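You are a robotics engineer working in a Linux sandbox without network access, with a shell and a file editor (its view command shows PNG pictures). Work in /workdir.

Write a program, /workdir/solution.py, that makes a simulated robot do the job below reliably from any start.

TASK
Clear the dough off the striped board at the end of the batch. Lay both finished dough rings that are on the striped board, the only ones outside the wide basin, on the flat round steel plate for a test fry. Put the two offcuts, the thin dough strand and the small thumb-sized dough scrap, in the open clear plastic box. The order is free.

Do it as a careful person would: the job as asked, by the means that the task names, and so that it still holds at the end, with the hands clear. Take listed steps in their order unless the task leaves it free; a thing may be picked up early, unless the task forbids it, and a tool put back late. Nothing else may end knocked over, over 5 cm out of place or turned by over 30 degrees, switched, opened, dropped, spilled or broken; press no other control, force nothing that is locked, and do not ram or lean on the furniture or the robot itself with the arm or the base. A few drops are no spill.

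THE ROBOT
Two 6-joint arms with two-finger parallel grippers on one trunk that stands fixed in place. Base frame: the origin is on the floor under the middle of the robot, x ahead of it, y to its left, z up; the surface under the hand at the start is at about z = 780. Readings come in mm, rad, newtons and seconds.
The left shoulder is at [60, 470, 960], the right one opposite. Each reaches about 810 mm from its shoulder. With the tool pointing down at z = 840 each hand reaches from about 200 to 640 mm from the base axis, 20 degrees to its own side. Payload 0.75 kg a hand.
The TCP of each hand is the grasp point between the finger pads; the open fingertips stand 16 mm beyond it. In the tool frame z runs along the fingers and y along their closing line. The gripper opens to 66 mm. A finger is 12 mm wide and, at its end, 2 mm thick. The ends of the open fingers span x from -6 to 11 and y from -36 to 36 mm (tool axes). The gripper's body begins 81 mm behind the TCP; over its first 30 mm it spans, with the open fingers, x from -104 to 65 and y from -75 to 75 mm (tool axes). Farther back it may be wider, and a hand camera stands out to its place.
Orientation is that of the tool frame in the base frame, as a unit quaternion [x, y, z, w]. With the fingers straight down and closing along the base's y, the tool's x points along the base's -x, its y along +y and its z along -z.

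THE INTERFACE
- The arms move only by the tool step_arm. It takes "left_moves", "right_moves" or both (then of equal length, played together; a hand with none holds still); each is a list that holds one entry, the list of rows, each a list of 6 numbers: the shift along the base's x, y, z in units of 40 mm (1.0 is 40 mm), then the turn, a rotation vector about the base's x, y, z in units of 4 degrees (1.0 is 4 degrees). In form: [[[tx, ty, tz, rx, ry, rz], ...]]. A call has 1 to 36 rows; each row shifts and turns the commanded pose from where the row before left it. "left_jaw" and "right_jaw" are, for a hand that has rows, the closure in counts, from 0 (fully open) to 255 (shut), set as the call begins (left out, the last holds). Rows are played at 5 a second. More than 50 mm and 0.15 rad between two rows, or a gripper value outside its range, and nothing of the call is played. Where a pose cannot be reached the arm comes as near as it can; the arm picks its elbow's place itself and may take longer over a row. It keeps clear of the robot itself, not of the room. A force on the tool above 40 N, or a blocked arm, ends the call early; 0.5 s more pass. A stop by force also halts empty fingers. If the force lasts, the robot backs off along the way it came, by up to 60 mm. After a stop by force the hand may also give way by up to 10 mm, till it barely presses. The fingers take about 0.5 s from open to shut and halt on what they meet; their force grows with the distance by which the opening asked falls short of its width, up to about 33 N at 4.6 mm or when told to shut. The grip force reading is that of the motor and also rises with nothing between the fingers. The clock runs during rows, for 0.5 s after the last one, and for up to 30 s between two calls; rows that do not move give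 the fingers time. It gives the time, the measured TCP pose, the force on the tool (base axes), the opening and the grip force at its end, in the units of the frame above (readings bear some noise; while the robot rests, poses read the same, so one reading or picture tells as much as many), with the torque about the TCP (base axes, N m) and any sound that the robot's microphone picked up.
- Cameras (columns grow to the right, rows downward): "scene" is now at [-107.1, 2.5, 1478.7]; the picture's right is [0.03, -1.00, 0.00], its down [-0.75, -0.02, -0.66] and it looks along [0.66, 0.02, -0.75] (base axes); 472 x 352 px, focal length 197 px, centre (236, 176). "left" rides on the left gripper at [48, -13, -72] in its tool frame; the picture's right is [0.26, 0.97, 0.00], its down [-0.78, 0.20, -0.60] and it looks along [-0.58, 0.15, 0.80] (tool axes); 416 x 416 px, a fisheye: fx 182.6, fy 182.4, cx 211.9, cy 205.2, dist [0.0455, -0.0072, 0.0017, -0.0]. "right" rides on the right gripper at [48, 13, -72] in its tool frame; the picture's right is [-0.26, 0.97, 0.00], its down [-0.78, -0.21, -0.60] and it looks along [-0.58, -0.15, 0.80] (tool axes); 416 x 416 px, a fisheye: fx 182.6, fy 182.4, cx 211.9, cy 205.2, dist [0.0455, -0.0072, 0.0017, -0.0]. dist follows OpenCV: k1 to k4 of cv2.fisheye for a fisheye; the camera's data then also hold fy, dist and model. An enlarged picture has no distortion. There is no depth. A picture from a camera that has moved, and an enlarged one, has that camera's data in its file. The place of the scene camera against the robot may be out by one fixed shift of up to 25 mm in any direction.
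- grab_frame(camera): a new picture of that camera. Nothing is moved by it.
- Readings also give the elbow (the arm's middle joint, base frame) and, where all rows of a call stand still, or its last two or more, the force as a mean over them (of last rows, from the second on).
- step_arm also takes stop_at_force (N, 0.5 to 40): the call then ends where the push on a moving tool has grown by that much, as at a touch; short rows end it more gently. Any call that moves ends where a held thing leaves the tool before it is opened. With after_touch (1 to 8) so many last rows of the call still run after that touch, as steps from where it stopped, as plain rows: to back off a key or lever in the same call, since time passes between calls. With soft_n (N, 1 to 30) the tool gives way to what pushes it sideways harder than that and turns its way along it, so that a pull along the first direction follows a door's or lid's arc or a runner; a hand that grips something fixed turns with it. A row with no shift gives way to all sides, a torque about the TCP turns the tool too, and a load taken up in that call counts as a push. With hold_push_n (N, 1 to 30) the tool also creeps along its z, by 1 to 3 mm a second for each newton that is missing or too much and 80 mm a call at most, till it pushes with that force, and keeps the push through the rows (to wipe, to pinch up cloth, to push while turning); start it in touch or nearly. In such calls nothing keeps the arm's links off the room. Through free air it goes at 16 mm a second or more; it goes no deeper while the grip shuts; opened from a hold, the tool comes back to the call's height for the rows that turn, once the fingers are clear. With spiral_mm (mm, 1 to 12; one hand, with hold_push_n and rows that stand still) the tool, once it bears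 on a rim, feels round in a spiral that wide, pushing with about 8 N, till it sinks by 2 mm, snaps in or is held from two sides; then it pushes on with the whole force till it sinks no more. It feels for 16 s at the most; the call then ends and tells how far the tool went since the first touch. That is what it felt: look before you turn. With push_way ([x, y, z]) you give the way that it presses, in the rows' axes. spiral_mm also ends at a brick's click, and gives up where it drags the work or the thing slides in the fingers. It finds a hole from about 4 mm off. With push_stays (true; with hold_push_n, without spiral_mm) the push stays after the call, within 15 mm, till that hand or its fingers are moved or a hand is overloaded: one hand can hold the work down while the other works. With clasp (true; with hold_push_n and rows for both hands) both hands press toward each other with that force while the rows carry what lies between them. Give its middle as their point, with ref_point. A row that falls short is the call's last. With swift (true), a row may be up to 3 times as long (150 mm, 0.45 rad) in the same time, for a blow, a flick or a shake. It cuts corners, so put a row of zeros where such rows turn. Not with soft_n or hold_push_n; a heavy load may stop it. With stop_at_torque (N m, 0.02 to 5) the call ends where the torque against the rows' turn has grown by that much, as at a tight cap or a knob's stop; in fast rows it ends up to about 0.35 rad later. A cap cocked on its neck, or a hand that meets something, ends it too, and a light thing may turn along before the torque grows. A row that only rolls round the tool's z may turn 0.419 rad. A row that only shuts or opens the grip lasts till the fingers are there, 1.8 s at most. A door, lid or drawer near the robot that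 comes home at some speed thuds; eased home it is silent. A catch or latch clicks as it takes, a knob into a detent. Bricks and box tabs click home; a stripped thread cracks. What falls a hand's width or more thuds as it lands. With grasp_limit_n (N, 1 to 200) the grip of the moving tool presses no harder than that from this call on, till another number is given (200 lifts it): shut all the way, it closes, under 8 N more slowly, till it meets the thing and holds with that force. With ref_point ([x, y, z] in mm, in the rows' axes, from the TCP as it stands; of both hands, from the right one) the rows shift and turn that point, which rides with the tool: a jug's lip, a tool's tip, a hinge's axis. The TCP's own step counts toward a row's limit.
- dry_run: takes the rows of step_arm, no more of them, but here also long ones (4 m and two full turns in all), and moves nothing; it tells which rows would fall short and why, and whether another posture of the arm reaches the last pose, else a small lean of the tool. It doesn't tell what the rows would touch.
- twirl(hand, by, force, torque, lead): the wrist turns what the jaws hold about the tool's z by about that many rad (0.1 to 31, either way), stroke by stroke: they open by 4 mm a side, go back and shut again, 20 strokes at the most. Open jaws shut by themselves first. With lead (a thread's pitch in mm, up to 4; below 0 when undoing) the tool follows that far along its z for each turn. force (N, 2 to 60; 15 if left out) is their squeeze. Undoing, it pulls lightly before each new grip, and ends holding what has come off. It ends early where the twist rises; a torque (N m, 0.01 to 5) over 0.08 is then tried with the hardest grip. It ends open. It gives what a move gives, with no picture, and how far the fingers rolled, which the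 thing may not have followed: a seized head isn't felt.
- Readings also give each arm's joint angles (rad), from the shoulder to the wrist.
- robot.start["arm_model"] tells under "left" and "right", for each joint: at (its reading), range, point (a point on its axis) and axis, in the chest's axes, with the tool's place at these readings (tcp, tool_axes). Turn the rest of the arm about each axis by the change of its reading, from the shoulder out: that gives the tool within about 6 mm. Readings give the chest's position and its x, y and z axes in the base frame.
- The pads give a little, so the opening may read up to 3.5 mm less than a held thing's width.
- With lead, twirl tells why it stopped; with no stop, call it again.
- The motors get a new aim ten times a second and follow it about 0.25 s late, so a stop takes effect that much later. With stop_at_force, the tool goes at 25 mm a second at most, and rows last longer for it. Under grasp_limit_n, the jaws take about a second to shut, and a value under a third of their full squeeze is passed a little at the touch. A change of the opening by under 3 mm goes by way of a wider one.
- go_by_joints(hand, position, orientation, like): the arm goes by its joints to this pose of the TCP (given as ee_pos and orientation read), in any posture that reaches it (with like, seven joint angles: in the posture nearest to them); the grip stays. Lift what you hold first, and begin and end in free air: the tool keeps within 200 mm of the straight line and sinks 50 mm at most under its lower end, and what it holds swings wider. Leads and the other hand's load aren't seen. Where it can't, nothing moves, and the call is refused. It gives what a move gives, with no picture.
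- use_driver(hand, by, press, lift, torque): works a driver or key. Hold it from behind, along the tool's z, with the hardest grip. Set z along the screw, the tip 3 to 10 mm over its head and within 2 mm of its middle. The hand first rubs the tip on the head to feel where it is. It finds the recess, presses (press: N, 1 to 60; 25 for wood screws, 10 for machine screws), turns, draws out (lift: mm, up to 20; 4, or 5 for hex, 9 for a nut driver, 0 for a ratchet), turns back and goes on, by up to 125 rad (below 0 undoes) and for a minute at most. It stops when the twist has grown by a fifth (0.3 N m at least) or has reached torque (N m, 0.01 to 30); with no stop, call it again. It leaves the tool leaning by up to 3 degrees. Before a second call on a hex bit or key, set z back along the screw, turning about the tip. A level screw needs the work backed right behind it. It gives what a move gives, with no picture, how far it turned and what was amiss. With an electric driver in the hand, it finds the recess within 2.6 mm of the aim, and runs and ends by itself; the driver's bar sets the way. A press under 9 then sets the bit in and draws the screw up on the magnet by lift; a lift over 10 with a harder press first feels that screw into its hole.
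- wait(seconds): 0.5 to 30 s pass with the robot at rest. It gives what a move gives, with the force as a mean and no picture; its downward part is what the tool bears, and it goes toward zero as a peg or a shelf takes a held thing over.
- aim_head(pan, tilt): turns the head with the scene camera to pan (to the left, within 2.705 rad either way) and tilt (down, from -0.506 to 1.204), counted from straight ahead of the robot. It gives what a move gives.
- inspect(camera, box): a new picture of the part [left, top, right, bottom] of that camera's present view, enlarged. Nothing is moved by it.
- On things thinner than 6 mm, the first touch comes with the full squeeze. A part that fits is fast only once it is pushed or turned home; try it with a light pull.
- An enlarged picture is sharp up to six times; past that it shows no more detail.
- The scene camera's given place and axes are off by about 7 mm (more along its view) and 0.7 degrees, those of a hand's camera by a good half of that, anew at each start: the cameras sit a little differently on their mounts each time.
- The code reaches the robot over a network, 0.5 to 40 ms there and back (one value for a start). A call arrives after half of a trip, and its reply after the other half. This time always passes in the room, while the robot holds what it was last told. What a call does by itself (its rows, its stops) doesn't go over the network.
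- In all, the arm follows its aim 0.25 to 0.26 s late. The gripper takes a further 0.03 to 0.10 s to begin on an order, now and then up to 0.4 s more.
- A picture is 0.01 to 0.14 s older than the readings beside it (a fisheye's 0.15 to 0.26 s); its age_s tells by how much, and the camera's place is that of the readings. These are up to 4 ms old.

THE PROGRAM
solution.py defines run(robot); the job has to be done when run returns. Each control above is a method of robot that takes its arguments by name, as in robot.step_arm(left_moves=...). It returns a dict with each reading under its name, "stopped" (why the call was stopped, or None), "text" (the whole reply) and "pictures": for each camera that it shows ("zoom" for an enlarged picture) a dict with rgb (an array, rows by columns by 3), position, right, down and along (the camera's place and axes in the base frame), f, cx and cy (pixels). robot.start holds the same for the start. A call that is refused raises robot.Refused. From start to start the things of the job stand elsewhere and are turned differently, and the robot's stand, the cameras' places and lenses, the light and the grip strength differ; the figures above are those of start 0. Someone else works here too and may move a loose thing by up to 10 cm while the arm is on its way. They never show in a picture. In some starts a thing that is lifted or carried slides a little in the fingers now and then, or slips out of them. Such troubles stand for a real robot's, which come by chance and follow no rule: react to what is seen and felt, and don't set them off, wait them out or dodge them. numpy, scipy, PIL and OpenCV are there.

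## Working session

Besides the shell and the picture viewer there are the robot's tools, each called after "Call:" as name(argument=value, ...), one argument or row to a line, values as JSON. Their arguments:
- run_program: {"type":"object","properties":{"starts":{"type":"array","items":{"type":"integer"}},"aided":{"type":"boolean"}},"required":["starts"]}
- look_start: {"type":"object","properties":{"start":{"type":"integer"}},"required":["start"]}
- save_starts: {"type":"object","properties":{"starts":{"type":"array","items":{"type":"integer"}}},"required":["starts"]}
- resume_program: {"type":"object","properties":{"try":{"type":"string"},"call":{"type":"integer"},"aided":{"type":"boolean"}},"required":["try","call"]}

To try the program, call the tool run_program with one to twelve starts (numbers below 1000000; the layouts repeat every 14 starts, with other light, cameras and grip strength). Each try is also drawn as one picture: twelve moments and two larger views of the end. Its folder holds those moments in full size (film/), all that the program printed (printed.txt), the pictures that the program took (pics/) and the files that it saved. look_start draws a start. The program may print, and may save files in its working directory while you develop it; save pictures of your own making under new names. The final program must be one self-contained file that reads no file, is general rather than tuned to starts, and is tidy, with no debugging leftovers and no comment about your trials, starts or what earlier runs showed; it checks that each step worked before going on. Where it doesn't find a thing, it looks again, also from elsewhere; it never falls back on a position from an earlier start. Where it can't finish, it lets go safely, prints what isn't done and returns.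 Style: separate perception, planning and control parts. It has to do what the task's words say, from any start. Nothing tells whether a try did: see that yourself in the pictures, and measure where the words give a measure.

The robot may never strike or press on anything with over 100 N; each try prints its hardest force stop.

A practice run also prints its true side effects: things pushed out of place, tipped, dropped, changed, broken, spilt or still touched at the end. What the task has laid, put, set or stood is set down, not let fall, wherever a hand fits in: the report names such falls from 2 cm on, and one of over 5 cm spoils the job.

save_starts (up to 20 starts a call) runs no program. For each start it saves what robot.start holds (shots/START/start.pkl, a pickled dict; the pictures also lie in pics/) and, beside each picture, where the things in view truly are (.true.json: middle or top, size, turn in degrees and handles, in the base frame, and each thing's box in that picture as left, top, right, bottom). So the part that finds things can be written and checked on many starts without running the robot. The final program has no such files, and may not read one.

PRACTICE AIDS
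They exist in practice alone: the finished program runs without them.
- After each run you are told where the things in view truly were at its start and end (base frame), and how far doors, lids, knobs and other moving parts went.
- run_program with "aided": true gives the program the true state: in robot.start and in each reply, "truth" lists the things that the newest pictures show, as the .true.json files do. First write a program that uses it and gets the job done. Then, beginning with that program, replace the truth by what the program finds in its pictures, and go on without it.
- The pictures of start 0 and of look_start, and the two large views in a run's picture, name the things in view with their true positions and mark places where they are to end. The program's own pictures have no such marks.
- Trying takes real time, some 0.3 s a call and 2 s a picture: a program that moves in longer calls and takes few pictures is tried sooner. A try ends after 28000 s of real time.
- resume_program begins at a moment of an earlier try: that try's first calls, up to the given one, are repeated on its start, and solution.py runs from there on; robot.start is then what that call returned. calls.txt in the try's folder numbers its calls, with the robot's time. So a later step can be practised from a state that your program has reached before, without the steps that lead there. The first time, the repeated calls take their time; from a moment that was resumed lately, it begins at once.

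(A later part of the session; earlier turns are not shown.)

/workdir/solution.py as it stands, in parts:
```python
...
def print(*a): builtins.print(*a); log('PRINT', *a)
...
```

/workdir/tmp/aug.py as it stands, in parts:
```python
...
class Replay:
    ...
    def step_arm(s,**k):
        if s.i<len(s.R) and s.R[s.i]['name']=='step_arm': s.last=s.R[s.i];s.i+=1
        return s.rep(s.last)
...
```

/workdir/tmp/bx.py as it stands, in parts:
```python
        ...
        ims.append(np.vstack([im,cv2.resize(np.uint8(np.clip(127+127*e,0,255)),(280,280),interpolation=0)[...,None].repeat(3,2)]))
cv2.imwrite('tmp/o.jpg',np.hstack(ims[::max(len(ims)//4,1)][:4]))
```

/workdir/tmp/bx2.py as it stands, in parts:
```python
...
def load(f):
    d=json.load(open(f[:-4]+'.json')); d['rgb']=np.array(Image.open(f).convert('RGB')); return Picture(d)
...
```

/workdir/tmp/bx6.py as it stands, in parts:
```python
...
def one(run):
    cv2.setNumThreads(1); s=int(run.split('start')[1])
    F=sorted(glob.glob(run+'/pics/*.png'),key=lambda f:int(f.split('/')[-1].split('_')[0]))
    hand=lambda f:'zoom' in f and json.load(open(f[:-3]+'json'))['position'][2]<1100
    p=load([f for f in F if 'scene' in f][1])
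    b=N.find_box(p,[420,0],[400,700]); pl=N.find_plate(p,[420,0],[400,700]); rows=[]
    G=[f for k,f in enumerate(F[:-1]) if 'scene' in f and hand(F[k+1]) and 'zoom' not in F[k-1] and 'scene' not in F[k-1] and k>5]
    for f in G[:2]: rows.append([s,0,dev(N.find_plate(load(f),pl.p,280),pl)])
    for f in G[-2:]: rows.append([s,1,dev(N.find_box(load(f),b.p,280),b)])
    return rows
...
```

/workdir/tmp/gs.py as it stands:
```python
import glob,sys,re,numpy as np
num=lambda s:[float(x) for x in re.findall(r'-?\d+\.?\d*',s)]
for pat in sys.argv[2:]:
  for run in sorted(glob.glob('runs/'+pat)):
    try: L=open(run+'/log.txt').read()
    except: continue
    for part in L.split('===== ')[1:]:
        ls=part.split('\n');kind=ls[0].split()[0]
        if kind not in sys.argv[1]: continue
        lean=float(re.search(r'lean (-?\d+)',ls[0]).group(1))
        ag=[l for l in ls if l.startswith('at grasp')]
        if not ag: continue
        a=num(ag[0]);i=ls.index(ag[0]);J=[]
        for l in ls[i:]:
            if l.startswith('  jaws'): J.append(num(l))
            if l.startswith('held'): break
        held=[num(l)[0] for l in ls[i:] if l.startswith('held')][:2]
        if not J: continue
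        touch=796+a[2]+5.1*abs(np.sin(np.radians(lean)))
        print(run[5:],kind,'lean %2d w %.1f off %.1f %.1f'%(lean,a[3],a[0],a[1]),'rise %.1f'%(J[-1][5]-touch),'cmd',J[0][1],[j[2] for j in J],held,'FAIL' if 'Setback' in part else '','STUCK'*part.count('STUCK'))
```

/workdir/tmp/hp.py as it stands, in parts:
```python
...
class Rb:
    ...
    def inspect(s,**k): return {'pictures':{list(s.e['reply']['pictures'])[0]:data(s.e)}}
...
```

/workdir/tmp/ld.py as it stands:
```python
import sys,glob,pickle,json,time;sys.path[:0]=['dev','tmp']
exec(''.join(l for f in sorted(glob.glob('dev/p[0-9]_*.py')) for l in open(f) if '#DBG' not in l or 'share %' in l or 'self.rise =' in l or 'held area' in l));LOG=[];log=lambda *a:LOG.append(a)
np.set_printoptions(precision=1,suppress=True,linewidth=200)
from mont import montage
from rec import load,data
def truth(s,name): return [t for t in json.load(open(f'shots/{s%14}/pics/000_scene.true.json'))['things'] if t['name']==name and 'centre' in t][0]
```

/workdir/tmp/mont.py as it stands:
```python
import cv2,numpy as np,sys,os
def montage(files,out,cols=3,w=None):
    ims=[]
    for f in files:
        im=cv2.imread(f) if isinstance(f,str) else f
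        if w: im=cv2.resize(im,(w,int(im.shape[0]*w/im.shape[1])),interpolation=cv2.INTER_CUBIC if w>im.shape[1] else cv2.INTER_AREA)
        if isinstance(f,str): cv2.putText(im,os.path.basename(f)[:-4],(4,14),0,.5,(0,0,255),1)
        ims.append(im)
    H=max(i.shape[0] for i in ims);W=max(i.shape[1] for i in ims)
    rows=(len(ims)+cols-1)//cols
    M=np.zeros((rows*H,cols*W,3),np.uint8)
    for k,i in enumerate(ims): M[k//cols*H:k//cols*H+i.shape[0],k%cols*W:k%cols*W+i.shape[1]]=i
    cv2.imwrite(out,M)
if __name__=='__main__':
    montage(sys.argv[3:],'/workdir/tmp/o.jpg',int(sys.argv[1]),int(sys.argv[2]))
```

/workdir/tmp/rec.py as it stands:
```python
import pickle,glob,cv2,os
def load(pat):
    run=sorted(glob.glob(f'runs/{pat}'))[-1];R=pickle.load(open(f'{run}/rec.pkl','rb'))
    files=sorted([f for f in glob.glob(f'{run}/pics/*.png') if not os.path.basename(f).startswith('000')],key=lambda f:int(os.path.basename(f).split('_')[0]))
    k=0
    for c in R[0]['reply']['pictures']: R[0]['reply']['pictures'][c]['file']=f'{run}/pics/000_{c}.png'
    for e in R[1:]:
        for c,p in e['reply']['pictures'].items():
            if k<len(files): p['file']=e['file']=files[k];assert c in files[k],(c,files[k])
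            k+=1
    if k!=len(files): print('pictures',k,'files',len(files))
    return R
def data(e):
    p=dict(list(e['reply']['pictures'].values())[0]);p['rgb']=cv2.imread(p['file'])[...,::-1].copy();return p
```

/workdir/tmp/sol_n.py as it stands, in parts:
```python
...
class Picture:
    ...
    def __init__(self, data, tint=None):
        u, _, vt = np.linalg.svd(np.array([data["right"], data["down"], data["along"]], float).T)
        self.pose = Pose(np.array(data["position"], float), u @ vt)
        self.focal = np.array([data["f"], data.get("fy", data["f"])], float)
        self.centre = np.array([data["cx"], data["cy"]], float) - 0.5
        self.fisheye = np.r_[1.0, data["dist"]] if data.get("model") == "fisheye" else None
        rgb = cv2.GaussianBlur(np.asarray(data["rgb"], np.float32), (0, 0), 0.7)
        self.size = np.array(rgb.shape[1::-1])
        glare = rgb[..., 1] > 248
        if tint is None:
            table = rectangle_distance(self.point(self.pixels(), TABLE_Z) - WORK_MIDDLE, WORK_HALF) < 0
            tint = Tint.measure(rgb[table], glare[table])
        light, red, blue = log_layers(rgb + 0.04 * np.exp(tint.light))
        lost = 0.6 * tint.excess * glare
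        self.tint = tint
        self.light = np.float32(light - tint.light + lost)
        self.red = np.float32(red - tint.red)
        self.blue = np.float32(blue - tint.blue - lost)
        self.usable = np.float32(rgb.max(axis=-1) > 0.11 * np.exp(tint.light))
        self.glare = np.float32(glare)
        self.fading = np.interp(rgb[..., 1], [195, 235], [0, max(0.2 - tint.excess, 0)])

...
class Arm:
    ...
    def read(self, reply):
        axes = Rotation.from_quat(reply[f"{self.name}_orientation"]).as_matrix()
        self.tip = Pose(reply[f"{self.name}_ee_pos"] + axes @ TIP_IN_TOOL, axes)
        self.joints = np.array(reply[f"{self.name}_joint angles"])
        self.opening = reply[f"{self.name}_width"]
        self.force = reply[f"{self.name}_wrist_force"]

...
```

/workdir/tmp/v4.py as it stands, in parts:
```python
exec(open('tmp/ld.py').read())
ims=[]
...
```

```bash
cd /workdir && cat tmp/cyc.py | cut -c1-200; echo ------; cat tmp/res.py | cut -c1-200; echo -----; cat tmp/exph.py | cut -c1-200; python tmp/gs.py ring '061*' '062*' '064*' '068*' | cut -c1-120
```

```text
def plain(hand, w):
    hand.arm.play([STILL] * 2, w); return hand.arm.opening
def gripB(hand, w): return [plain(hand, 0.8 * w + s * 3.4) for s in (3, 2, 1, 0)]
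def gripC(hand, w): return [plain(hand, w - 3.0 + s * 3.4) for s in (2, 1, 0)]
VAR = {'B': gripB, 'C': gripC}
def trial(robot):
    job = Job(robot); job.survey(); hand = job.hands[0]; board = job.table.board
    rings = sorted([p for p in find_dough(job.map_table()[0], job.table) if p.kind == 'ring'], key=lambda p: p.centre[0])
    homes = [at_height(rings[0].centre + d, BOARD_Z) for d in ([-10, -50, 0], [10, -5, 0])]
    names = list(VAR); k0 = int(board.frame.p[0] * 10)
    for j, (piece, home) in enumerate(zip(rings, homes)):
      for k in range(8):
        v = names[(k0 + j) % len(names)]
        try:
            yaw = bearing('left', piece.centre) + (0 if k % 2 == 0 else 85) * DEG
            point, width = fit_jaws(piece, piece.centre, yaw)
            grasp = Grasp(Stance(point, yaw, (14 if k % 2 == 0 else 3) * DEG), width)
            log('===== ring left', v, k)
            hand.move(grasp.stance.at(TRAVEL_Z - 25), opening=grasp.opening); hand.locate(hand.look(), board)
            grasp = job.descend(hand, piece, grasp)
            hand.touch_down(grasp.stance); hand.lift_off(0.0)
            J = VAR[v](hand, grasp.width)
            hand.rise_to(BOARD_Z + 33, step=10.0)
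            st = replace(grasp.stance, point=home)
            hand.move(st.at(BOARD_Z + 33).moved([0, -25, 0]), step=12.0); hand.move(st.at(BOARD_Z + 33), step=12.0)
            held = hand.holds_dough()
            if held:
                hand.move(st.pose(12), step=8.0); hand.touch_down(st); hand.lift_off(1.5)
                at = hand.tip
                hand.let_go(st)
            else:
                at = hand.tip; hand.move(st.pose(75), opening=45)
            pic = hand.look(); hand.locate(pic, board)
            piece = replace(min(find_dough(pic, job.table), key=lambda p: length(p.centre - (home if held else piece.centre))), kind='ring')
            loc = Pose.flat(at.p, yaw).to_local(piece.points)
            log('RES', v, j, k, 'w %.1f' % grasp.width, J[-2:], 'held' if held else 'MISS', 'after %.1f x %.1f dy %.1f' % (np.ptp(loc[:, 0]), np.ptp(loc[:, 1]), loc[:, 1].mean()), 'EDGE' * bool(piece.
            if piece.is_on_edge(): break
        except Setback as e:
            log('RES', v, j, k, 'SETBACK', e); break
      hand.rise_to(TRAVEL_Z)
real_run = trial
------
import glob,sys
for run in sorted(glob.glob('runs/'+sys.argv[1]+'*')):
    out={}
    for part in open(run+'/log.txt').read().split('===== ')[1:]:
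        l=[x for x in part.split('\n') if x.startswith('RES')]
        if not l: continue
        t=l[0].replace(',','').replace('[','').replace(']','').split()
        s='SETBACK' if 'SETBACK' in t else '%.1f/%+.1f/%+.0f%s%s'%(float(t[5])-float(t[7]),float(t[12])-float(t[7]),float(t[14]),'MISS'*('MISS' in t),'EDGE'*('EDGE' in t))
        out.setdefault(t[1]+t[2],[]).append(s+'STUCK'*part.count('STUCK'))
    for k,v in out.items(): print(run[14:],k,*v)
-----
import numpy as np, cv2
def run(robot):
    S=[0.]*6; ims=[]; H='right'
    def M(x=0,y=0,z=0,rx=0,ry=0,rz=0): return [[x/40,y/40,z/40,rx/4,ry/4,rz/4]]
    def go(rows,w=None,**k):
        if w is not None: k[H+'_jaw']=int(round(255*(1-w/66)))
        r=robot.step_arm(**{H+'_moves':[rows]},**k); w and print(r[H+'_ee_pos'],r[H+'_width'],r[H+'_finger_force'],r[H+'_wrist_force'][2],r['stopped'] or ''); return r
    def see(t):
        r=robot.inspect(camera=H,box=[140,105,290,255]); im=np.ascontiguousarray(r['pictures']['zoom']['rgb'][...,::-1]); cv2.putText(im,t,(4,28),0,1,(0,0,255),2); ims.append(cv2.resize(im,(240,240)))
        for q in r.get('truth') or []:
            if 'strand' in q['name']: print('   ',t,q.get('centre'),q.get('top_z'))
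        a=ims+[ims[0]*0]*(-len(ims)%6)
        cv2.imwrite('exp.jpg',np.vstack([np.hstack(a[i:i+6]) for i in range(0,len(a),6)]))
    def to(z,f=10):
        r=go([S])
        for _ in range(8):
            d=z-r['right_ee_pos'][2]
            if abs(d)<1 or d<0 and r['right_wrist_force'][2]>f: break
            n=int(abs(d)/8)+1; r=go(M(z=d/n)*n+[S])
        print('at',r['right_ee_pos'],r['right_wrist_force'][2])Traceback (most recent call last):
  File "/workdir/tmp/gs.py", line 10, in <module>
    lean=float(re.search(r'lean (-?\d+)',ls[0]).group(1))
               ^^^^^^^^^^^^^^^^^^^^^^^^^^^^^^^^^^^^^^
AttributeError: 'NoneType' object has no attribute 'group'
```

```bash
cd /workdir && python tmp/res.py 061; python tmp/gs.py ring '062*' '064*' '068*' | cut -c1-100 | sed 's/_start//'; grep -n "" runs/068_start1008/calls.txt | sed -n 24,42p | awk '{printf "%s %s %s; ",$1,$2,substr($4,1,4)}'
```

```text
1015 B0 4.6/+3.1/-13 5.2/+3.4/-1MISS 4.5/+7.6/-24MISS 4.5/+4.6/+1 5.0/+1.8/+0 -1.1/+5.9/+11 4.3/+2.9/+3 4.1/+0.6/+7MISS
1015 C1 3.0/+3.0/-2 3.4/-0.9/-18 5.0/+3.1/+2 2.6/+0.3/+2 2.7/-3.2/-10MISS 3.1/+0.4/-2 3.2/+3.3/+2 3.3/+1.3/-3
218 B0 5.0/+2.3/-1 5.7/+3.8/+11 5.1/+1.7/+0 5.2/+2.3/+0 5.4/+4.0/+5 5.5/+2.1/-1 5.2/+2.0/+0 5.3/+1.9/+0
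218 C1 3.3/+1.8/-2 3.4/+2.8/-3 3.3/+3.0/-4 3.0/+3.4/+4 3.3/+3.0/+2 3.3/+2.2/-2 3.4/-3.5/-2 2.7/-2.1/-3
309 B0 5.3/+2.0/+0 5.2/+3.1/+1 6.9/+4.0/+2 5.2/+2.0/+9 5.0/+1.6/-0 4.2/-3.2/-0 5.2/+1.8/+2 4.1/+3.5/+1
309 C1 2.9/+3.0/-4 2.9/+2.0/-1 3.2/+3.0/+2 3.4/+2.7/-3 2.6/+4.2/-21 2.9/+2.1/-0 2.7/+0.0/-2 2.6/+3.1/+0
316 B0 5.4/+2.5/-1 5.4/+2.3/-1 4.5/+1.6/-1 7.7/+5.4/-4 4.4/+1.0/-1 5.8/+2.1/+1 4.8/+2.2/+2 4.5/+1.4/+1
316 C1 3.0/+1.7/+0 3.3/+2.6/+3 2.6/+2.1/-0 3.6/+3.4/+4 3.2/+2.4/+1 2.7/+1.8/-2 3.0/+2.4/-1 2.5/+1.0/-0
0622001 ring lean 30 w 22.5 off -0.7 -0.4 rise 0.2 cmd 26.3 [26.0, 22.3, 18.5] [111.25, 95.75]
0622001 ring lean 16 w 24.7 off 1.0 -0.3 rise 0.4 cmd 28.1 [28.6, 24.5, 20.6] [155.25, 139.25]
0622007 ring lean 27 w 22.8 off 1.6 -0.8 rise 0.3 cmd 26.5 [26.1, 23.1, 19.2] [123.0, 101.75] 
0622007 ring lean 12 w 23.3 off 0.3 0.2 rise 0.0 cmd 26.9 [27.4, 23.4, 19.3] [163.25, 148.75] 
0622008 ring lean 20 w 21.9 off -1.1 0.0 rise -0.8 cmd 25.8 [25.9, 22.0, 18.2] [161.25, 132.25
0622008 ring lean  1 w 23.9 off 2.1 0.3 rise -0.3 cmd 27.5 [27.2, 23.2, 20.3] [168.75, 134.5] 
0622009 ring lean 11 w 22.4 off 1.1 -1.5 rise 0.6 cmd 26.2 [26.2, 22.4, 18.6] [141.5, 124.25] 
0622009 ring lean  1 w 22.7 off 1.2 -0.4 rise 0.2 cmd 26.5 [26.2, 23.2, 18.6] [178.25, 157.0] 
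0622010 ring lean 18 w 22.6 off 3.1 0.5 rise -0.2 cmd 26.3 [25.9, 22.9, 18.9] [155.25, 126.75]
0622010 ring lean  1 w 24.2 off 0.8 0.4 rise -0.1 cmd 27.7 [27.8, 24.1, 20.0] [173.5, 152.0]  
0622011 ring lean 15 w 22.5 off 1.2 -0.6 rise 0.3 cmd 26.2 [26.2, 22.3, 18.3] [154.0, 131.0]  
0622011 ring lean  2 w 23.0 off 0.7 -0.7 rise 0.3 cmd 26.7 [26.7, 23.0, 18.9] [168.0, 147.75] 
0622013 ring lean 31 w 22.0 off 0.8 -0.3 rise 0.1 cmd 25.9 [25.9, 21.9, 18.6] [97.75, 77.25]  
0622013 ring lean 20 w 23.9 off -0.4 -3.7 rise 0.5 cmd 27.4 [27.2, 23.2, 19.8] [124.0, 110.5] 
0622015 ring lean 34 w 22.7 off -0.6 -1.0 rise 0.2 cmd 26.4 [25.9, 22.9, 18.9] [115.25, 105.0]
0622015 ring lean 22 w 24.7 off 1.2 -0.8 rise -0.3 cmd 28.1 [28.5, 24.4, 20.7] [146.25, 120.75
0622016 ring lean 26 w 22.9 off -0.0 1.5 rise 0.1 cmd 26.6 [27.2, 23.2, 18.4] [129.25, 124.75]
0622016 ring lean 22 w 23.3 off 0.9 1.0 rise 0.4 cmd 26.9 [27.2, 23.4, 19.6] [149.75, 136.75] 
0622018 ring lean 25 w 22.8 off 1.4 -0.7 rise 0.2 cmd 26.6 [27.2, 23.2, 18.7] [75.5, 73.5]  
0622018 ring lean 23 w 23.9 off -0.5 -1.4 rise 0.1 cmd 27.4 [28.1, 23.2, 20.3] [149.25, 130.25
0643000 ring lean 11 w 22.2 off 0.6 -0.1 rise 0.9 cmd 26.1 [25.9, 21.8, 18.1] [163.25, 147.25]
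0643000 ring lean  1 w 24.2 off 0.6 -1.1 rise 0.1 cmd 27.7 [28.1, 24.1, 20.0] [175.0, 158.0]  
0643004 ring lean 14 w 22.3 off 2.0 1.5 rise -0.1 cmd 26.1 [25.9, 22.0, 18.2] [169.75, 141.5] 
0643004 ring lean  1 w 23.5 off 1.6 0.9 rise 0.1 cmd 27.1 [27.4, 23.7, 19.7] [172.0, 151.0]  
0643006 ring lean 13 w 22.0 off 0.7 1.8 rise -0.0 cmd 25.8 [26.0, 22.1, 18.4] [158.25, 143.25]
0643006 ring lean  1 w 24.0 off 0.5 0.7 rise 0.3 cmd 27.5 [27.8, 23.9, 19.8] [181.25, 160.0]  
0681007 ring lean 30 w 22.6 off -0.1 -1.3 rise -0.1 cmd 26.4 [25.9, 22.3, 18.7] [104.5, 79.25]
0681007 ring lean 19 w 24.7 off 0.9 -1.7 rise -0.1 cmd 28.1 [28.1, 24.5, 20.9] [128.75, 114.5]
0681008 ring lean 26 w 22.9 off 0.2 -2.0 rise 0.3 cmd 26.6 [26.9, 23.0, 19.2] [0.0] FAIL 
0681008 ring lean 28 w 19.8 off -0.2 -0.8 rise 1.0 cmd 21.7 [21.4, 17.8, 13.9] [0.0] FAIL 
0681008 ring lean 22 w 22.8 off 1.4 0.1 rise -0.0 cmd 21.6 [21.1, 18.0, 13.7] [170.0, 162.5]  
0681008 ring lean 25 w 25.8 off -0.0 0.4 rise 0.5 cmd 29.0 [29.3, 25.4, 21.8] [0.0] FAIL 
0681008 ring lean 25 w 19.9 off -0.2 -1.7 rise 0.1 cmd 21.8 [21.4, 17.3, 13.4] [0.0] FAIL 
0681008 ring lean 30 w 18.2 off -1.7 0.3 rise 0.2 cmd 18.8 [19.0, 15.1, 11.0] [0.0] FAIL 
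0681008 ring lean 28 w 15.3 off -1.2 -1.2 rise 0.0 cmd 15.7 [15.4, 12.2, 8.2] [0.0] FAIL 
0681008 ring lean 25 w 20.5 off 0.5 -0.2 rise 0.0 cmd 16.9 [16.6, 13.7, 9.6] [186.0, 187.25]  
0683006 ring lean 13 w 22.0 off -0.3 1.7 rise 0.4 cmd 25.8 [26.0, 22.1, 18.2] [158.5, 124.5]  
0683006 ring lean  1 w 23.6 off 1.7 -0.1 rise 0.0 cmd 27.2 [26.9, 23.9, 20.0] [172.0, 152.0]  
24:24 32.7 step; 25:25 32.7 grab; 26:26 32.9 grab; 27:27 34.2 step; 28:28 34.9 step; 29:29 35.6 step; 30:30 36.3 step; 31:31 37.0 step; 32:32 37.8 step; 33:33 38.5 step; 34:34 40.0 step; 35:35 41.5 step; 36:36 43.4 step; 37:37 45.0 step; 38:38 45.9 step; 39:39 45.9 insp; 40:40 47.5 step; 41:41 49.4 step; 42:42 51.3 step; 
```

```bash
cd /workdir && cat > tmp/jh.py <<'E'
import numpy as np, cv2, time
def run(robot):
    S=[0.]*6; ims=[]; H='right'
    def M(x=0,y=0,z=0): return [[x/40,y/40,z/40,0,0,0]]
    def go(rows,w=None,**k):
        if w is not None: k[H+'_jaw']=int(round(255*(1-w/66)))
        r=robot.step_arm(**{H+'_moves':[rows]},**k); print(r['time_s'],w,r[H+'_ee_pos'],r[H+'_width'],r[H+'_finger_force'],r['stopped'] or ''); return r
    def see(t):
        r=robot.inspect(camera=H,box=[140,105,290,255]); im=np.ascontiguousarray(r['pictures']['zoom']['rgb'][...,::-1]); cv2.putText(im,'%s %s %s'%(t,r.get('time_s'),r.get(H+'_width')),(4,28),0,1,(0,0,255),2); ims.append(cv2.resize(im,(200,200)))
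        a=ims+[ims[0]*0]*(-len(ims)%6)
        cv2.imwrite('exp.jpg',np.vstack([np.hstack(a[i:i+6]) for i in range(0,len(a),6)]))
E
(cat tmp/jh.py; cat <<'E'
    see('a')
    go([S]*4,19.0,grasp_limit_n=200); see('b')
    go([S]*4,15.2,grasp_limit_n=200); see('c')
    go(M(z=0.05),11.4,grasp_limit_n=200)
    for _ in range(3): see('d'); time.sleep(0.1)
E
) > solution.py
```

```text
(no output)
```

Call:
resume_program(
  try="068_start1008",
  call=35,
)

```text
start 1008: the program ran to its end; ended at 51 s after 9 calls; force stops 0; side effects: board is still touched; ring is still touched; picture: runs/069_start1008/film.png
truly, at the start (base frame, mm): steel plate top [400.0, 120.0, 784.0], turned -90.0 degrees; dough strand middle [541.0, -190.0, 798.0]; food box middle [318.0, -309.0, 810.0], turned 50.0 degrees; dough scrap middle [498.0, -271.0, 804.0]; steel plate middle [400.0, 120.0, 792.0], turned -90.0 degrees; striped board middle [540.0, -157.0, 788.0], turned -90.0 degrees; pail lid middle [601.0, 369.0, 1048.0], turned -90.0 degrees; white pail middle [601.0, 369.0, 916.0], turned -90.0 degrees
truly, at the end (base frame, mm): dough ring middle [562.0, -43.0, 798.0]; steel plate top [400.0, 120.0, 784.0], turned -90.0 degrees; dough ring middle [480.0, -40.0, 798.0]; food box middle [318.0, -309.0, 810.0], turned 50.0 degrees; dough scrap middle [498.0, -271.0, 804.0]; hanging ring middle [537.0, 5.0, 785.0], turned to -0.4 degrees (shut -1.0, open 100.0); striped board middle [540.0, -157.0, 788.0], turned -90.0 degrees; steel plate middle [400.0, 120.0, 792.0], turned -90.0 degrees; dough lump middle [780.0, -262.0, 812.0]; pail handle middle [536.0, 452.0, 982.0], turned to -0.0 degrees (shut 0.0, open 200.0); pail lid middle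 [601.0, 369.0, 1048.0], turned -90.0 degrees; steel mixing bowl middle [785.0, -302.0, 821.0], turned -90.0 degrees; bottle cap middle [340.0, 650.0, 1028.0], turned -90.0 degrees; small steel tin middle [773.0, 254.0, 815.0], turned -90.0 degrees; small steel dish middle [774.0, 250.0, 869.0], turned -90.0 degrees; small steel tin lid middle [773.0, 254.0, 846.0], turned -90.0 degrees
truly, parts that move: hanging ring turns from -1 (shut) to 100 (open) degrees: -0.4 at the start, -0.4 to -0.4 on the way, -0.4 at the end; pail handle turns from 0 (shut) to 200 (open) degrees: -0 at the start, -0 to -0 on the way, -0 at the end
47.7 19.0 [562.3, -53.0, 811.8] 19.0 0.0 
49.2 15.2 [562.2, -51.4, 811.2] 15.4 0.1 
50.6 11.4 [562.7, -52.7, 811.8] 11.8 0.3
```

View /workdir/runs/069_start1008/exp.jpg

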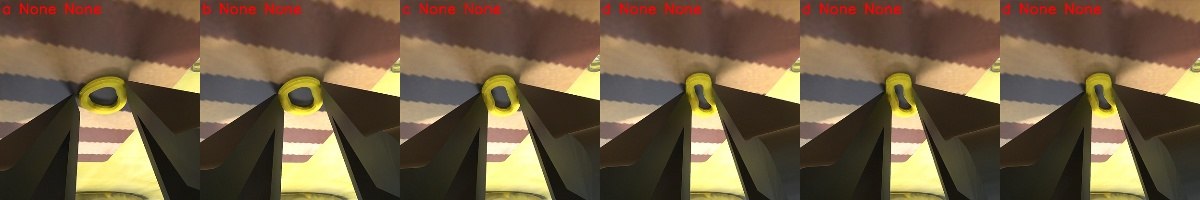

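```bash
cd /workdir && sed -i "s/box=\[140,105,290,255\]/box=[175,135,265,225]/; s/'%s %s %s'%(t,r.get('time_s'),r.get(H+'_width'))/t/" tmp/jh.py && (cat tmp/jh.py; cat <<'E'
    see('23')
    go([S]*4,20.8,grasp_limit_n=200); see('small 20.8')
    go([S]*4,18.8,grasp_limit_n=200); see('small 18.8')
    go([S]*4,25,grasp_limit_n=200); go([S]*4,17.5,grasp_limit_n=200); see('25-17.5')
    go([S]*4,28,grasp_limit_n=200); go([S]*4,16,grasp_limit_n=200); see('28-16')
    go([S]*4,38,grasp_limit_n=200); go([S]*4,14.5,grasp_limit_n=200); see('38-14.5')
E
) > solution.py
```

```text
(no output)
```

Call:
resume_program(
  try="068_start1008",
  call=35,
)

```text
start 1008: the program ran to its end; ended at 59 s after 14 calls; force stops 0; side effects: board is still touched; ring is still touched; picture: runs/070_start1008/film.png
truly, at the start (base frame, mm): steel plate top [400.0, 120.0, 784.0], turned -90.0 degrees; dough strand middle [541.0, -190.0, 798.0]; food box middle [318.0, -309.0, 810.0], turned 50.0 degrees; dough scrap middle [498.0, -271.0, 804.0]; steel plate middle [400.0, 120.0, 792.0], turned -90.0 degrees; striped board middle [540.0, -157.0, 788.0], turned -90.0 degrees; pail lid middle [601.0, 369.0, 1048.0], turned -90.0 degrees; white pail middle [601.0, 369.0, 916.0], turned -90.0 degrees
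truly, at the end (base frame, mm): dough ring middle [562.0, -43.0, 798.0]; steel plate top [400.0, 120.0, 784.0], turned -90.0 degrees; dough ring middle [480.0, -40.0, 798.0]; dough strand middle [541.0, -190.0, 798.0]; food box middle [318.0, -309.0, 810.0], turned 50.0 degrees; dough scrap middle [498.0, -271.0, 804.0]; hanging ring middle [537.0, 5.0, 785.0], turned to -0.4 degrees (shut -1.0, open 100.0); striped board middle [540.0, -157.0, 788.0], turned -90.0 degrees; steel plate middle [400.0, 120.0, 792.0], turned -90.0 degrees; dough lump middle [780.0, -262.0, 812.0]; pail handle middle [536.0, 452.0, 982.0], turned to -0.0 degrees (shut 0.0, open 200.0); pail lid middle [601.0, 369.0, 1048.0], turned -90.0 degrees; steel mixing bowl middle [785.0, -302.0, 821.0], turned -90.0 degrees; bottle cap middle [340.0, 650.0, 1028.0], turned -90.0 degrees; small steel tin middle [773.0, 254.0, 815.0], turned -90.0 degrees; small steel dish middle [774.0, 250.0, 869.0], turned -90.0 degrees
truly, parts that move: hanging ring turns from -1 (shut) to 100 (open) degrees: -0.4 at the start, -0.4 to -0.4 on the way, -0.4 at the end; pail handle turns from 0 (shut) to 200 (open) degrees: -0 at the start, -0 to -0 on the way, -0 at the end
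42.9 20.8 [562.4, -52.5, 811.7] 20.6 0.1 
44.4 18.8 [562.1, -52.3, 811.9] 18.7 0.1 
46.8 25 [562.6, -52.7, 811.9] 24.7 0.0 
48.1 17.5 [562.0, -52.8, 811.5] 17.8 0.2 
50.1 28 [562.0, -53.2, 812.0] 27.8 0.1 
51.6 16 [562.2, -53.4, 812.0] 15.8 0.4 
53.1 38 [561.6, -52.4, 811.9] 37.9 0.1 
59.2 14.5 [561.6, -52.8, 811.6] 14.9 0.1
```

View /workdir/runs/070_start1008/exp.jpg

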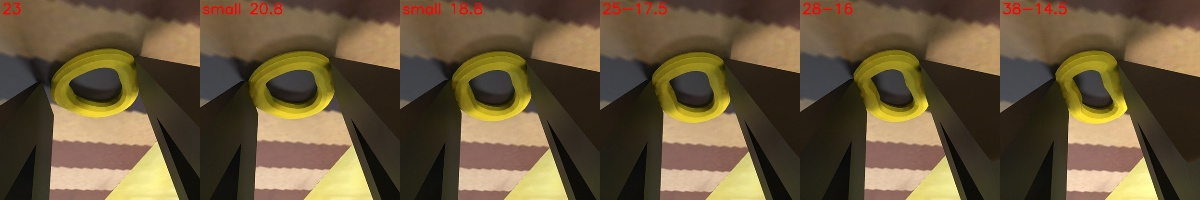

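```bash
cd /workdir && (cat tmp/jh.py; cat <<'E'
    see('36')
E
) > solution.py; python - <<'E'
import pickle
R=pickle.load(open('runs/068_start1008/rec.pkl','rb'))
for i in (34,35,36,37):
    r=R[i]['reply']; print(i,{k:v for k,v in R[i]['kw'].items() if 'moves' not in k},r['time_s'],r['right_ee_pos'],r['right_width'],r['right_finger_force'],[l for l in r['text'].split('\n') if not l.startswith(('left','right','chest','head','time'))])
E
```

```text
34 {'grasp_limit_n': 200, 'right_jaw': 152} 40.0 [562.7, -51.9, 811.6] 26.9 0.0 []
35 {'grasp_limit_n': 200, 'right_jaw': 167} 41.5 [562.8, -53.0, 811.6] 23.0 0.3 []
36 {'grasp_limit_n': 200, 'right_jaw': 182} 43.4 [563.0, -53.0, 811.8] 19.2 0.0 []
37 {} 45.0 [564.5, -51.6, 839.5] 19.2 0.0 []
```

Call:
resume_program(
  try="068_start1008",
  call=36,
)

```text
start 1008: the program ran to its end; ended at 43 s after 1 calls; force stops 0; side effects: board is still touched; picture: runs/071_start1008/film.png
truly, at the start (base frame, mm): steel plate top [400.0, 120.0, 784.0], turned -90.0 degrees; dough strand middle [541.0, -190.0, 798.0]; food box middle [318.0, -309.0, 810.0], turned 50.0 degrees; dough scrap middle [498.0, -271.0, 804.0]; steel plate middle [400.0, 120.0, 792.0], turned -90.0 degrees; striped board middle [540.0, -157.0, 788.0], turned -90.0 degrees; pail lid middle [601.0, 369.0, 1048.0], turned -90.0 degrees; white pail middle [601.0, 369.0, 916.0], turned -90.0 degrees
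truly, at the end (base frame, mm): dough ring middle [562.0, -44.0, 798.0]; steel plate top [400.0, 120.0, 784.0], turned -90.0 degrees; dough ring middle [480.0, -40.0, 798.0]; dough strand middle [541.0, -190.0, 798.0]; food box middle [318.0, -309.0, 810.0], turned 50.0 degrees; dough scrap middle [498.0, -271.0, 804.0]; hanging ring middle [537.0, 5.0, 785.0], turned to -0.4 degrees (shut -1.0, open 100.0); striped board middle [540.0, -157.0, 788.0], turned -90.0 degrees; steel plate middle [400.0, 120.0, 792.0], turned -90.0 degrees; dough lump middle [780.0, -262.0, 812.0]; pail handle middle [536.0, 452.0, 982.0], turned to -0.0 degrees (shut 0.0, open 200.0); pail lid middle [601.0, 369.0, 1048.0], turned -90.0 degrees; steel mixing bowl middle [785.0, -302.0, 821.0], turned -90.0 degrees; bottle cap middle [340.0, 650.0, 1028.0], turned -90.0 degrees; small steel tin middle [773.0, 254.0, 815.0], turned -90.0 degrees; small steel dish middle [774.0, 250.0, 869.0], turned -90.0 degrees
truly, parts that move: hanging ring turns from -1 (shut) to 100 (open) degrees: -0.4 at the start, -0.4 to -0.4 on the way, -0.4 at the end; pail handle turns from 0 (shut) to 200 (open) degrees: -0 at the start, -0 to -0 on the way, -0 at the end
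```

View /workdir/runs/071_start1008/exp.jpg

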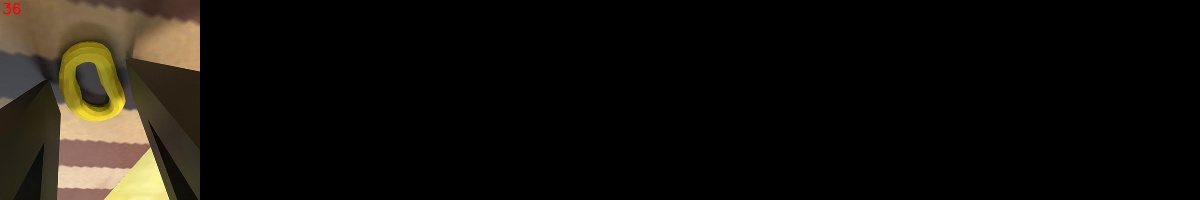

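```bash
cd /workdir && cat > solution.py <<'E'
import numpy as np, pickle, time
def run(robot):
    rng=np.random.default_rng(0); D=[]; sg=[1]
    J=lambda w:int(round(255*(1-w/66)))
    def go(n,w,lim,mv):
        sg[0]*=-1
        rows=[[[0,0,mv*sg[0]/40,0,0,0]]*n]
        return robot.step_arm(left_moves=rows,right_moves=rows,left_jaw=J(w),right_jaw=J(w),grasp_limit_n=lim)
    for rep in range(22):
        for w0,lim in ((24,200),(40,200),(28,2)):
            for n,mv in ((1,2),(2,2),(3,2),(5,2),(1,0)):
                a=go(n,w0,200,mv); a=robot.wait(seconds=1.0+rng.uniform(0,.1))
                b=go(n,20,lim,mv); c=robot.wait(seconds=0.5)
                D.append([w0,lim,n,mv,b['time_s']-a['time_s']]+[r[h+'_width'] for r in (a,b,c) for h in ('left','right')])
    pickle.dump(D,open('D.pkl','wb'))
E
```

```text
(no output)
```

Call:
resume_program(
  try="068_start1008",
  call=4,
)

```text
start 1008: the program ran to its end; ended at 1628 s after 1320 calls; force stops 0; side effects: none; picture: runs/072_start1008/film.png
truly, at the start (base frame, mm): steel plate top [400.0, 120.0, 784.0], turned -90.0 degrees; dough strand middle [541.0, -190.0, 798.0]; food box middle [318.0, -309.0, 810.0], turned 50.0 degrees; dough scrap middle [498.0, -271.0, 804.0]; steel plate middle [400.0, 120.0, 792.0], turned -90.0 degrees; striped board middle [540.0, -157.0, 788.0], turned -90.0 degrees; pail lid middle [601.0, 369.0, 1048.0], turned -90.0 degrees; white pail middle [601.0, 369.0, 916.0], turned -90.0 degrees
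truly, at the end (base frame, mm): steel plate top [400.0, 120.0, 784.0], turned -90.0 degrees; dough strand middle [541.0, -190.0, 798.0]; food box middle [318.0, -309.0, 810.0], turned 50.0 degrees; pail handle middle [536.0, 452.0, 982.0], turned to -0.0 degrees (shut 0.0, open 200.0); pail lid middle [601.0, 369.0, 1048.0], turned -90.0 degrees; bottle cap middle [340.0, 650.0, 1028.0], turned -90.0 degrees; white pail middle [601.0, 369.0, 916.0], turned -90.0 degrees; green water bottle middle [340.0, 650.0, 907.0], turned -90.0 degrees; steel plate middle [400.0, 120.0, 792.0], turned -90.0 degrees; striped board middle [540.0, -157.0, 788.0], turned -90.0 degrees; lid middle [400.0, -620.0, 798.0], turned -90.0 degrees
truly, parts that move: pail handle turns from 0 (shut) to 200 (open) degrees: -0 at the start, -0 to -0 on the way, -0 at the end
```

```bash
cd /workdir && python - <<'E'
import pickle,numpy as np,glob
np.set_printoptions(precision=1,suppress=True,linewidth=220)
D=np.array(pickle.load(open(glob.glob('runs/072*/D.pkl')[0],'rb')))
for k in dict.fromkeys(map(tuple,D[:,:4].astype(int).tolist())):
    q=D[(D[:,:4]==k).all(1)]; b=np.sort(q[:,7:9].ravel()); c=np.sort(q[:,9:11].ravel())
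    print(k,'dt',np.percentile(q[:,4],[0,50,100]),'end',b[:3],np.median(b).round(1),b[-3:],'+.5',c[:3],c[-2:])
E
```

```text
(24, 200, 1, 2) dt [0.7 1.2 1.3] end [19.4 19.4 19.7] 19.7 [19.7 20.4 20.4] +.5 [19.4 19.4 19.7] [20.4 20.4]
(24, 200, 2, 2) dt [0.9 0.9 1.5] end [19.4 19.4 19.7] 19.7 [19.7 20.4 20.4] +.5 [19.4 19.4 19.7] [20.4 20.4]
(24, 200, 3, 2) dt [1.1 1.1 1.2] end [19.4 19.4 19.7] 19.7 [19.7 20.4 20.4] +.5 [19.4 19.4 19.7] [20.4 20.4]
(24, 200, 5, 2) dt [1.5 1.5 2.1] end [19.4 19.4 19.7] 19.7 [19.9 20.4 20.4] +.5 [19.4 19.4 19.7] [20.4 20.4]
(24, 200, 1, 0) dt [0.9 1.2 1.3] end [19.4 19.4 19.7] 19.7 [19.9 20.4 20.4] +.5 [19.4 19.4 19.7] [20.4 20.4]
(40, 200, 1, 2) dt [0.7 1.2 1.3] end [19.4 19.4 19.7] 19.7 [19.9 20.4 20.4] +.5 [19.4 19.4 19.7] [20.4 20.4]
(40, 200, 2, 2) dt [0.9 0.9 1.4] end [19.4 19.4 19.7] 19.7 [19.9 20.4 20.4] +.5 [19.4 19.4 19.7] [20.4 20.4]
(40, 200, 3, 2) dt [1.1 1.1 1.2] end [19.4 19.4 19.7] 19.7 [19.9 20.4 20.4] +.5 [19.4 19.4 19.7] [20.4 20.4]
(40, 200, 5, 2) dt [1.5 1.5 1.6] end [19.4 19.4 19.7] 19.7 [19.9 20.4 20.4] +.5 [19.4 19.4 19.7] [20.4 20.4]
(40, 200, 1, 0) dt [0.9 0.9 1.1] end [19.4 19.4 19.7] 19.7 [19.9 20.4 20.4] +.5 [19.4 19.4 19.7] [20.4 20.4]
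(28, 2, 1, 2) dt [0.7 1.2 1.3] end [18.5 18.5 19.7] 20.9 [20.9 23.8 24. ] +.5 [19.7 19.7 19.7] [20.9 20.9]
(28, 2, 2, 2) dt [0.9 0.9 1.4] end [18.5 19.7 19.7] 20.9 [20.9 20.9 21.4] +.5 [19.4 19.7 19.7] [20.9 20.9]
(28, 2, 3, 2) dt [1.1 1.1 1.7] end [19.2 19.2 19.7] 20.9 [20.9 20.9 20.9] +.5 [19.2 19.2 19.7] [20.9 20.9]
(28, 2, 5, 2) dt [1.5 1.5 2. ] end [19.2 19.7 19.7] 20.9 [20.9 20.9 22.8] +.5 [19.2 19.7 19.7] [20.9 20.9]
(28, 2, 1, 0) dt [0.9 1.  1.7] end [19.7 20.4 20.6] 20.9 [20.9 20.9 21.1] +.5 [18.5 19.7 20.4] [20.9 22.1]
```

```bash
cd /workdir && (cat tmp/jh.py; cat <<'E'
    rng=np.random.default_rng(1)
    def q(w,n=1):
        time.sleep(rng.uniform(0,.1))
        return robot.step_arm(right_moves=[[S]*n],right_jaw=int(round(255*(1-w/66))))
    def batch(t,w=23):
        W=[];Z=[]
        for _ in range(15):
            q(w+4); r=q(w); W.append(r['right_width']); Z.append(r['right_ee_pos'][2])
        print(t,min(W),max(W),min(Z),max(Z),r['right_wrist_force'][2]); see(t)
    z0=robot.start['right_ee_pos'][2]; up=0
    while go(M(z=1)+[S])['right_ee_pos'][2]<z0+1 and up<25: up+=1
    for _ in range(4): batch('clear')
    while go(M(z=-3)+[S])['right_ee_pos'][2]>z0+0.3: pass
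    for _ in range(4): batch('touch')
    go(M(z=-3)*2+[S])
    for _ in range(4): batch('press')
E
) | sed "s/; print(r\['time_s'\],w,.*); return r/; return r/" > solution.py
```

```text
(no output)
```

Call:
resume_program(
  try="068_start1008",
  call=34,
)

```text
start 1008: the program ran to its end; ended at 453 s after 392 calls; force stops 0; side effects: board is still touched; ring is still touched; picture: runs/073_start1008/film.png
truly, at the start (base frame, mm): steel plate top [400.0, 120.0, 784.0], turned -90.0 degrees; dough strand middle [541.0, -190.0, 798.0]; food box middle [318.0, -309.0, 810.0], turned 50.0 degrees; dough scrap middle [498.0, -271.0, 804.0]; steel plate middle [400.0, 120.0, 792.0], turned -90.0 degrees; striped board middle [540.0, -157.0, 788.0], turned -90.0 degrees; pail lid middle [601.0, 369.0, 1048.0], turned -90.0 degrees; white pail middle [601.0, 369.0, 916.0], turned -90.0 degrees
truly, at the end (base frame, mm): dough ring middle [563.0, -40.0, 798.0]; steel plate top [400.0, 120.0, 784.0], turned -90.0 degrees; dough ring middle [482.0, -38.0, 798.0]; food box middle [318.0, -309.0, 810.0], turned 50.0 degrees; dough scrap middle [499.0, -269.0, 804.0]; hanging ring middle [539.0, 6.0, 785.0], turned to -0.4 degrees (shut -1.0, open 100.0); striped board middle [542.0, -155.0, 788.0], turned -90.0 degrees; steel plate middle [400.0, 120.0, 792.0], turned -90.0 degrees; dough lump middle [780.0, -262.0, 812.0]; pail handle middle [536.0, 452.0, 982.0], turned to -0.0 degrees (shut 0.0, open 200.0); pail lid middle [601.0, 369.0, 1048.0], turned -90.0 degrees; steel mixing bowl middle [785.0, -302.0, 821.0], turned -90.0 degrees; bottle cap middle [340.0, 650.0, 1028.0], turned -90.0 degrees; small steel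 tin middle [773.0, 254.0, 815.0], turned -90.0 degrees; small steel dish middle [774.0, 250.0, 869.0], turned -90.0 degrees; small steel tin lid middle [773.0, 254.0, 846.0], turned -90.0 degrees
truly, parts that move: hanging ring turns from -1 (shut) to 100 (open) degrees: -0.4 at the start, -0.4 to -0.4 on the way, -0.4 at the end; pail handle turns from 0 (shut) to 200 (open) degrees: -0 at the start, -0 to -0 on the way, -0 at the end
clear 22.8 23.0 811.8 814.6 -0.2
clear 22.8 23.0 811.7 812.8 0.8
clear 22.8 23.0 811.6 813.6 -0.7
clear 22.8 22.8 812.0 813.9 -0.3
touch 22.8 23.5 811.3 811.8 6.1
touch 22.6 23.8 811.3 811.6 6.9
touch 22.8 23.8 811.3 811.8 6.8
touch 22.8 23.8 811.2 811.7 4.7
press 22.8 23.5 811.3 811.6 10.6
press 22.6 23.5 811.3 811.7 9.2
press 22.6 23.5 811.1 811.5 8.1
press 22.6 23.5 811.3 811.6 8.1
```

View /workdir/runs/073_start1008/exp.jpg

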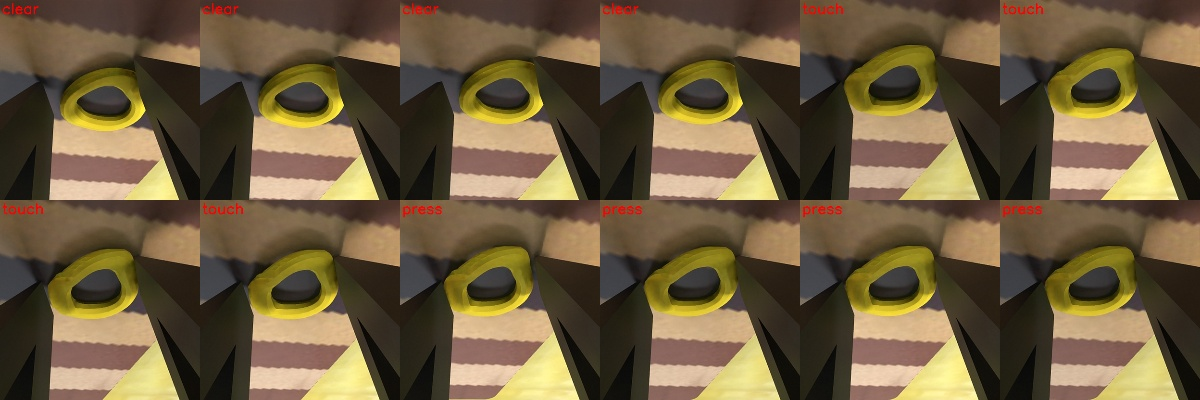

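```bash
cd /workdir && grep -h "jaws\|=====\|PRINT\|MOVED\|held area\|back\|cling" runs/068_start3006/log.txt | cut -c1-100 | head -48; python - <<'E'
import sys; sys.argv=['']
exec(open('tmp/ld.py').read())
run='runs/068_start3006';ims=[]
F=sorted(glob.glob(run+'/pics/*.png'),key=lambda f:int(f.split('/')[-1].split('_')[0]))
for f in F:
    n=int(f.split('/')[-1].split('_')[0])
    if n>40 and 'scene' not in f and json.load(open(f[:-3]+'json'))['position'][2]<1100:
        im=cv2.imread(f)
        if 'zoom' not in f: im=im[105:305,115:315]
        im=cv2.resize(im,(170,170),interpolation=cv2.INTER_AREA);cv2.putText(im,f.split('/')[-1][:-4],(4,16),0,.5,(0,0,255),1);ims.append(im)
montage(ims[:28],'tmp/o.jpg',7)
E
```

```text
===== ring left [494.3  56.9 796. ] yaw -54 lean 13 w 22.0
  jaws 200 25.8 26.0 [495.5  58.8 798.3] [-18.3, 15.9, 0.4]
  jaws 200 22.0 22.1 [495.5  57.8 798.1] [4.1, -2.8, 3.2]
  jaws 200 18.2 18.2 [495.5  57.9 797.8] [-0.3, -0.2, 2.2]
held area 158.5
held area 124.5
held area 119.0
held area 131.25
MOVED plate [-45.   40.2   0. ]
held area 133.75
held area 117.25
  jaws 200 36.2 36.1 [309.9 224.4 788.2] [3.2, -4.3, -10.0]
back plate [(187, 1, 17)]
===== ring left [414.4  56.5 796. ] yaw -29 lean 1 w 23.2
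  jaws 200 27.2 26.9 [416.6  56.6 796.1] [-2.1, 1.0, 0.6]
  jaws 200 23.4 23.9 [416.7  56.8 796.1] [14.8, -15.9, 5.4]
  jaws 200 19.6 20.0 [417.   57.5 796.1] [5.2, -6.1, 3.4]
held area 172.0
held area 152.0
  jaws 200 38.0 38.0 [363.7 200.7 788.6] [4.3, -1.3, -7.1]
back plate [(149, 1, 9), (228, 1, 20)]
PRINT Laying down a ring that stands on its edge.
  jaws 200 21.9 22.1 [323.7 213.3 795.9] [-10.4, 7.1, 2.3]
  jaws 200 38.1 38.0 [325.3 212.4 831.8] [0.6, -1.0, -9.7]
cling 90.5 30.5
PRINT Freeing dough that clings to the left hand.
  jaws 200 21.9 22.1 [325.4 211.9 832.4] [4.7, -2.4, -7.2]
  jaws 200 10.9 11.0 [317.7 213.9 783.1] [2.5, -1.4, 5.5]
  jaws 200 31.9 31.7 [316.3 212.3 782.9] [1.7, -3.4, 6.7]
  jaws 200 21.9 21.9 [317.1 213.3 783. ] [-1.8, 0.6, 6.2]
  jaws 200 37.9 37.7 [320.3 210.2 832.9] [0.9, -0.7, -8.0]
cling 77.5 23.75
PRINT Freeing dough that clings to the left hand.
  jaws 200 21.9 21.9 [320.6 209.8 833.4] [2.7, -3.0, -6.8]
  jaws 200 4.9 5.5 [320.9 209.7 833.8] [3.2, -3.7, -6.6]
  jaws 200 45 44.6 [320.8 209.3 834.3] [0.7, -2.2, -8.4]
  jaws 200 21.9 21.6 [321.1 209.1 834.6] [7.1, -4.8, -3.9]
  jaws 200 37.6 37.5 [321.1 209.7 835.5] [-2.7, 1.9, -6.9]
cling 48.0 0.0
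back plate [(283, 1, 22)]
===== strand right [475.2 -87.  796. ] yaw 3 lean 5 w 6.5
  jaws 7 2.4 1.6 [476.9 -91.7 796.9] [-4.0, -4.4, 5.4]
held area 76.0
held area 76.25
held area 77.75
held area 80.75
MOVED box [-29.8 -44.9   0. ]
held area 84.5
```

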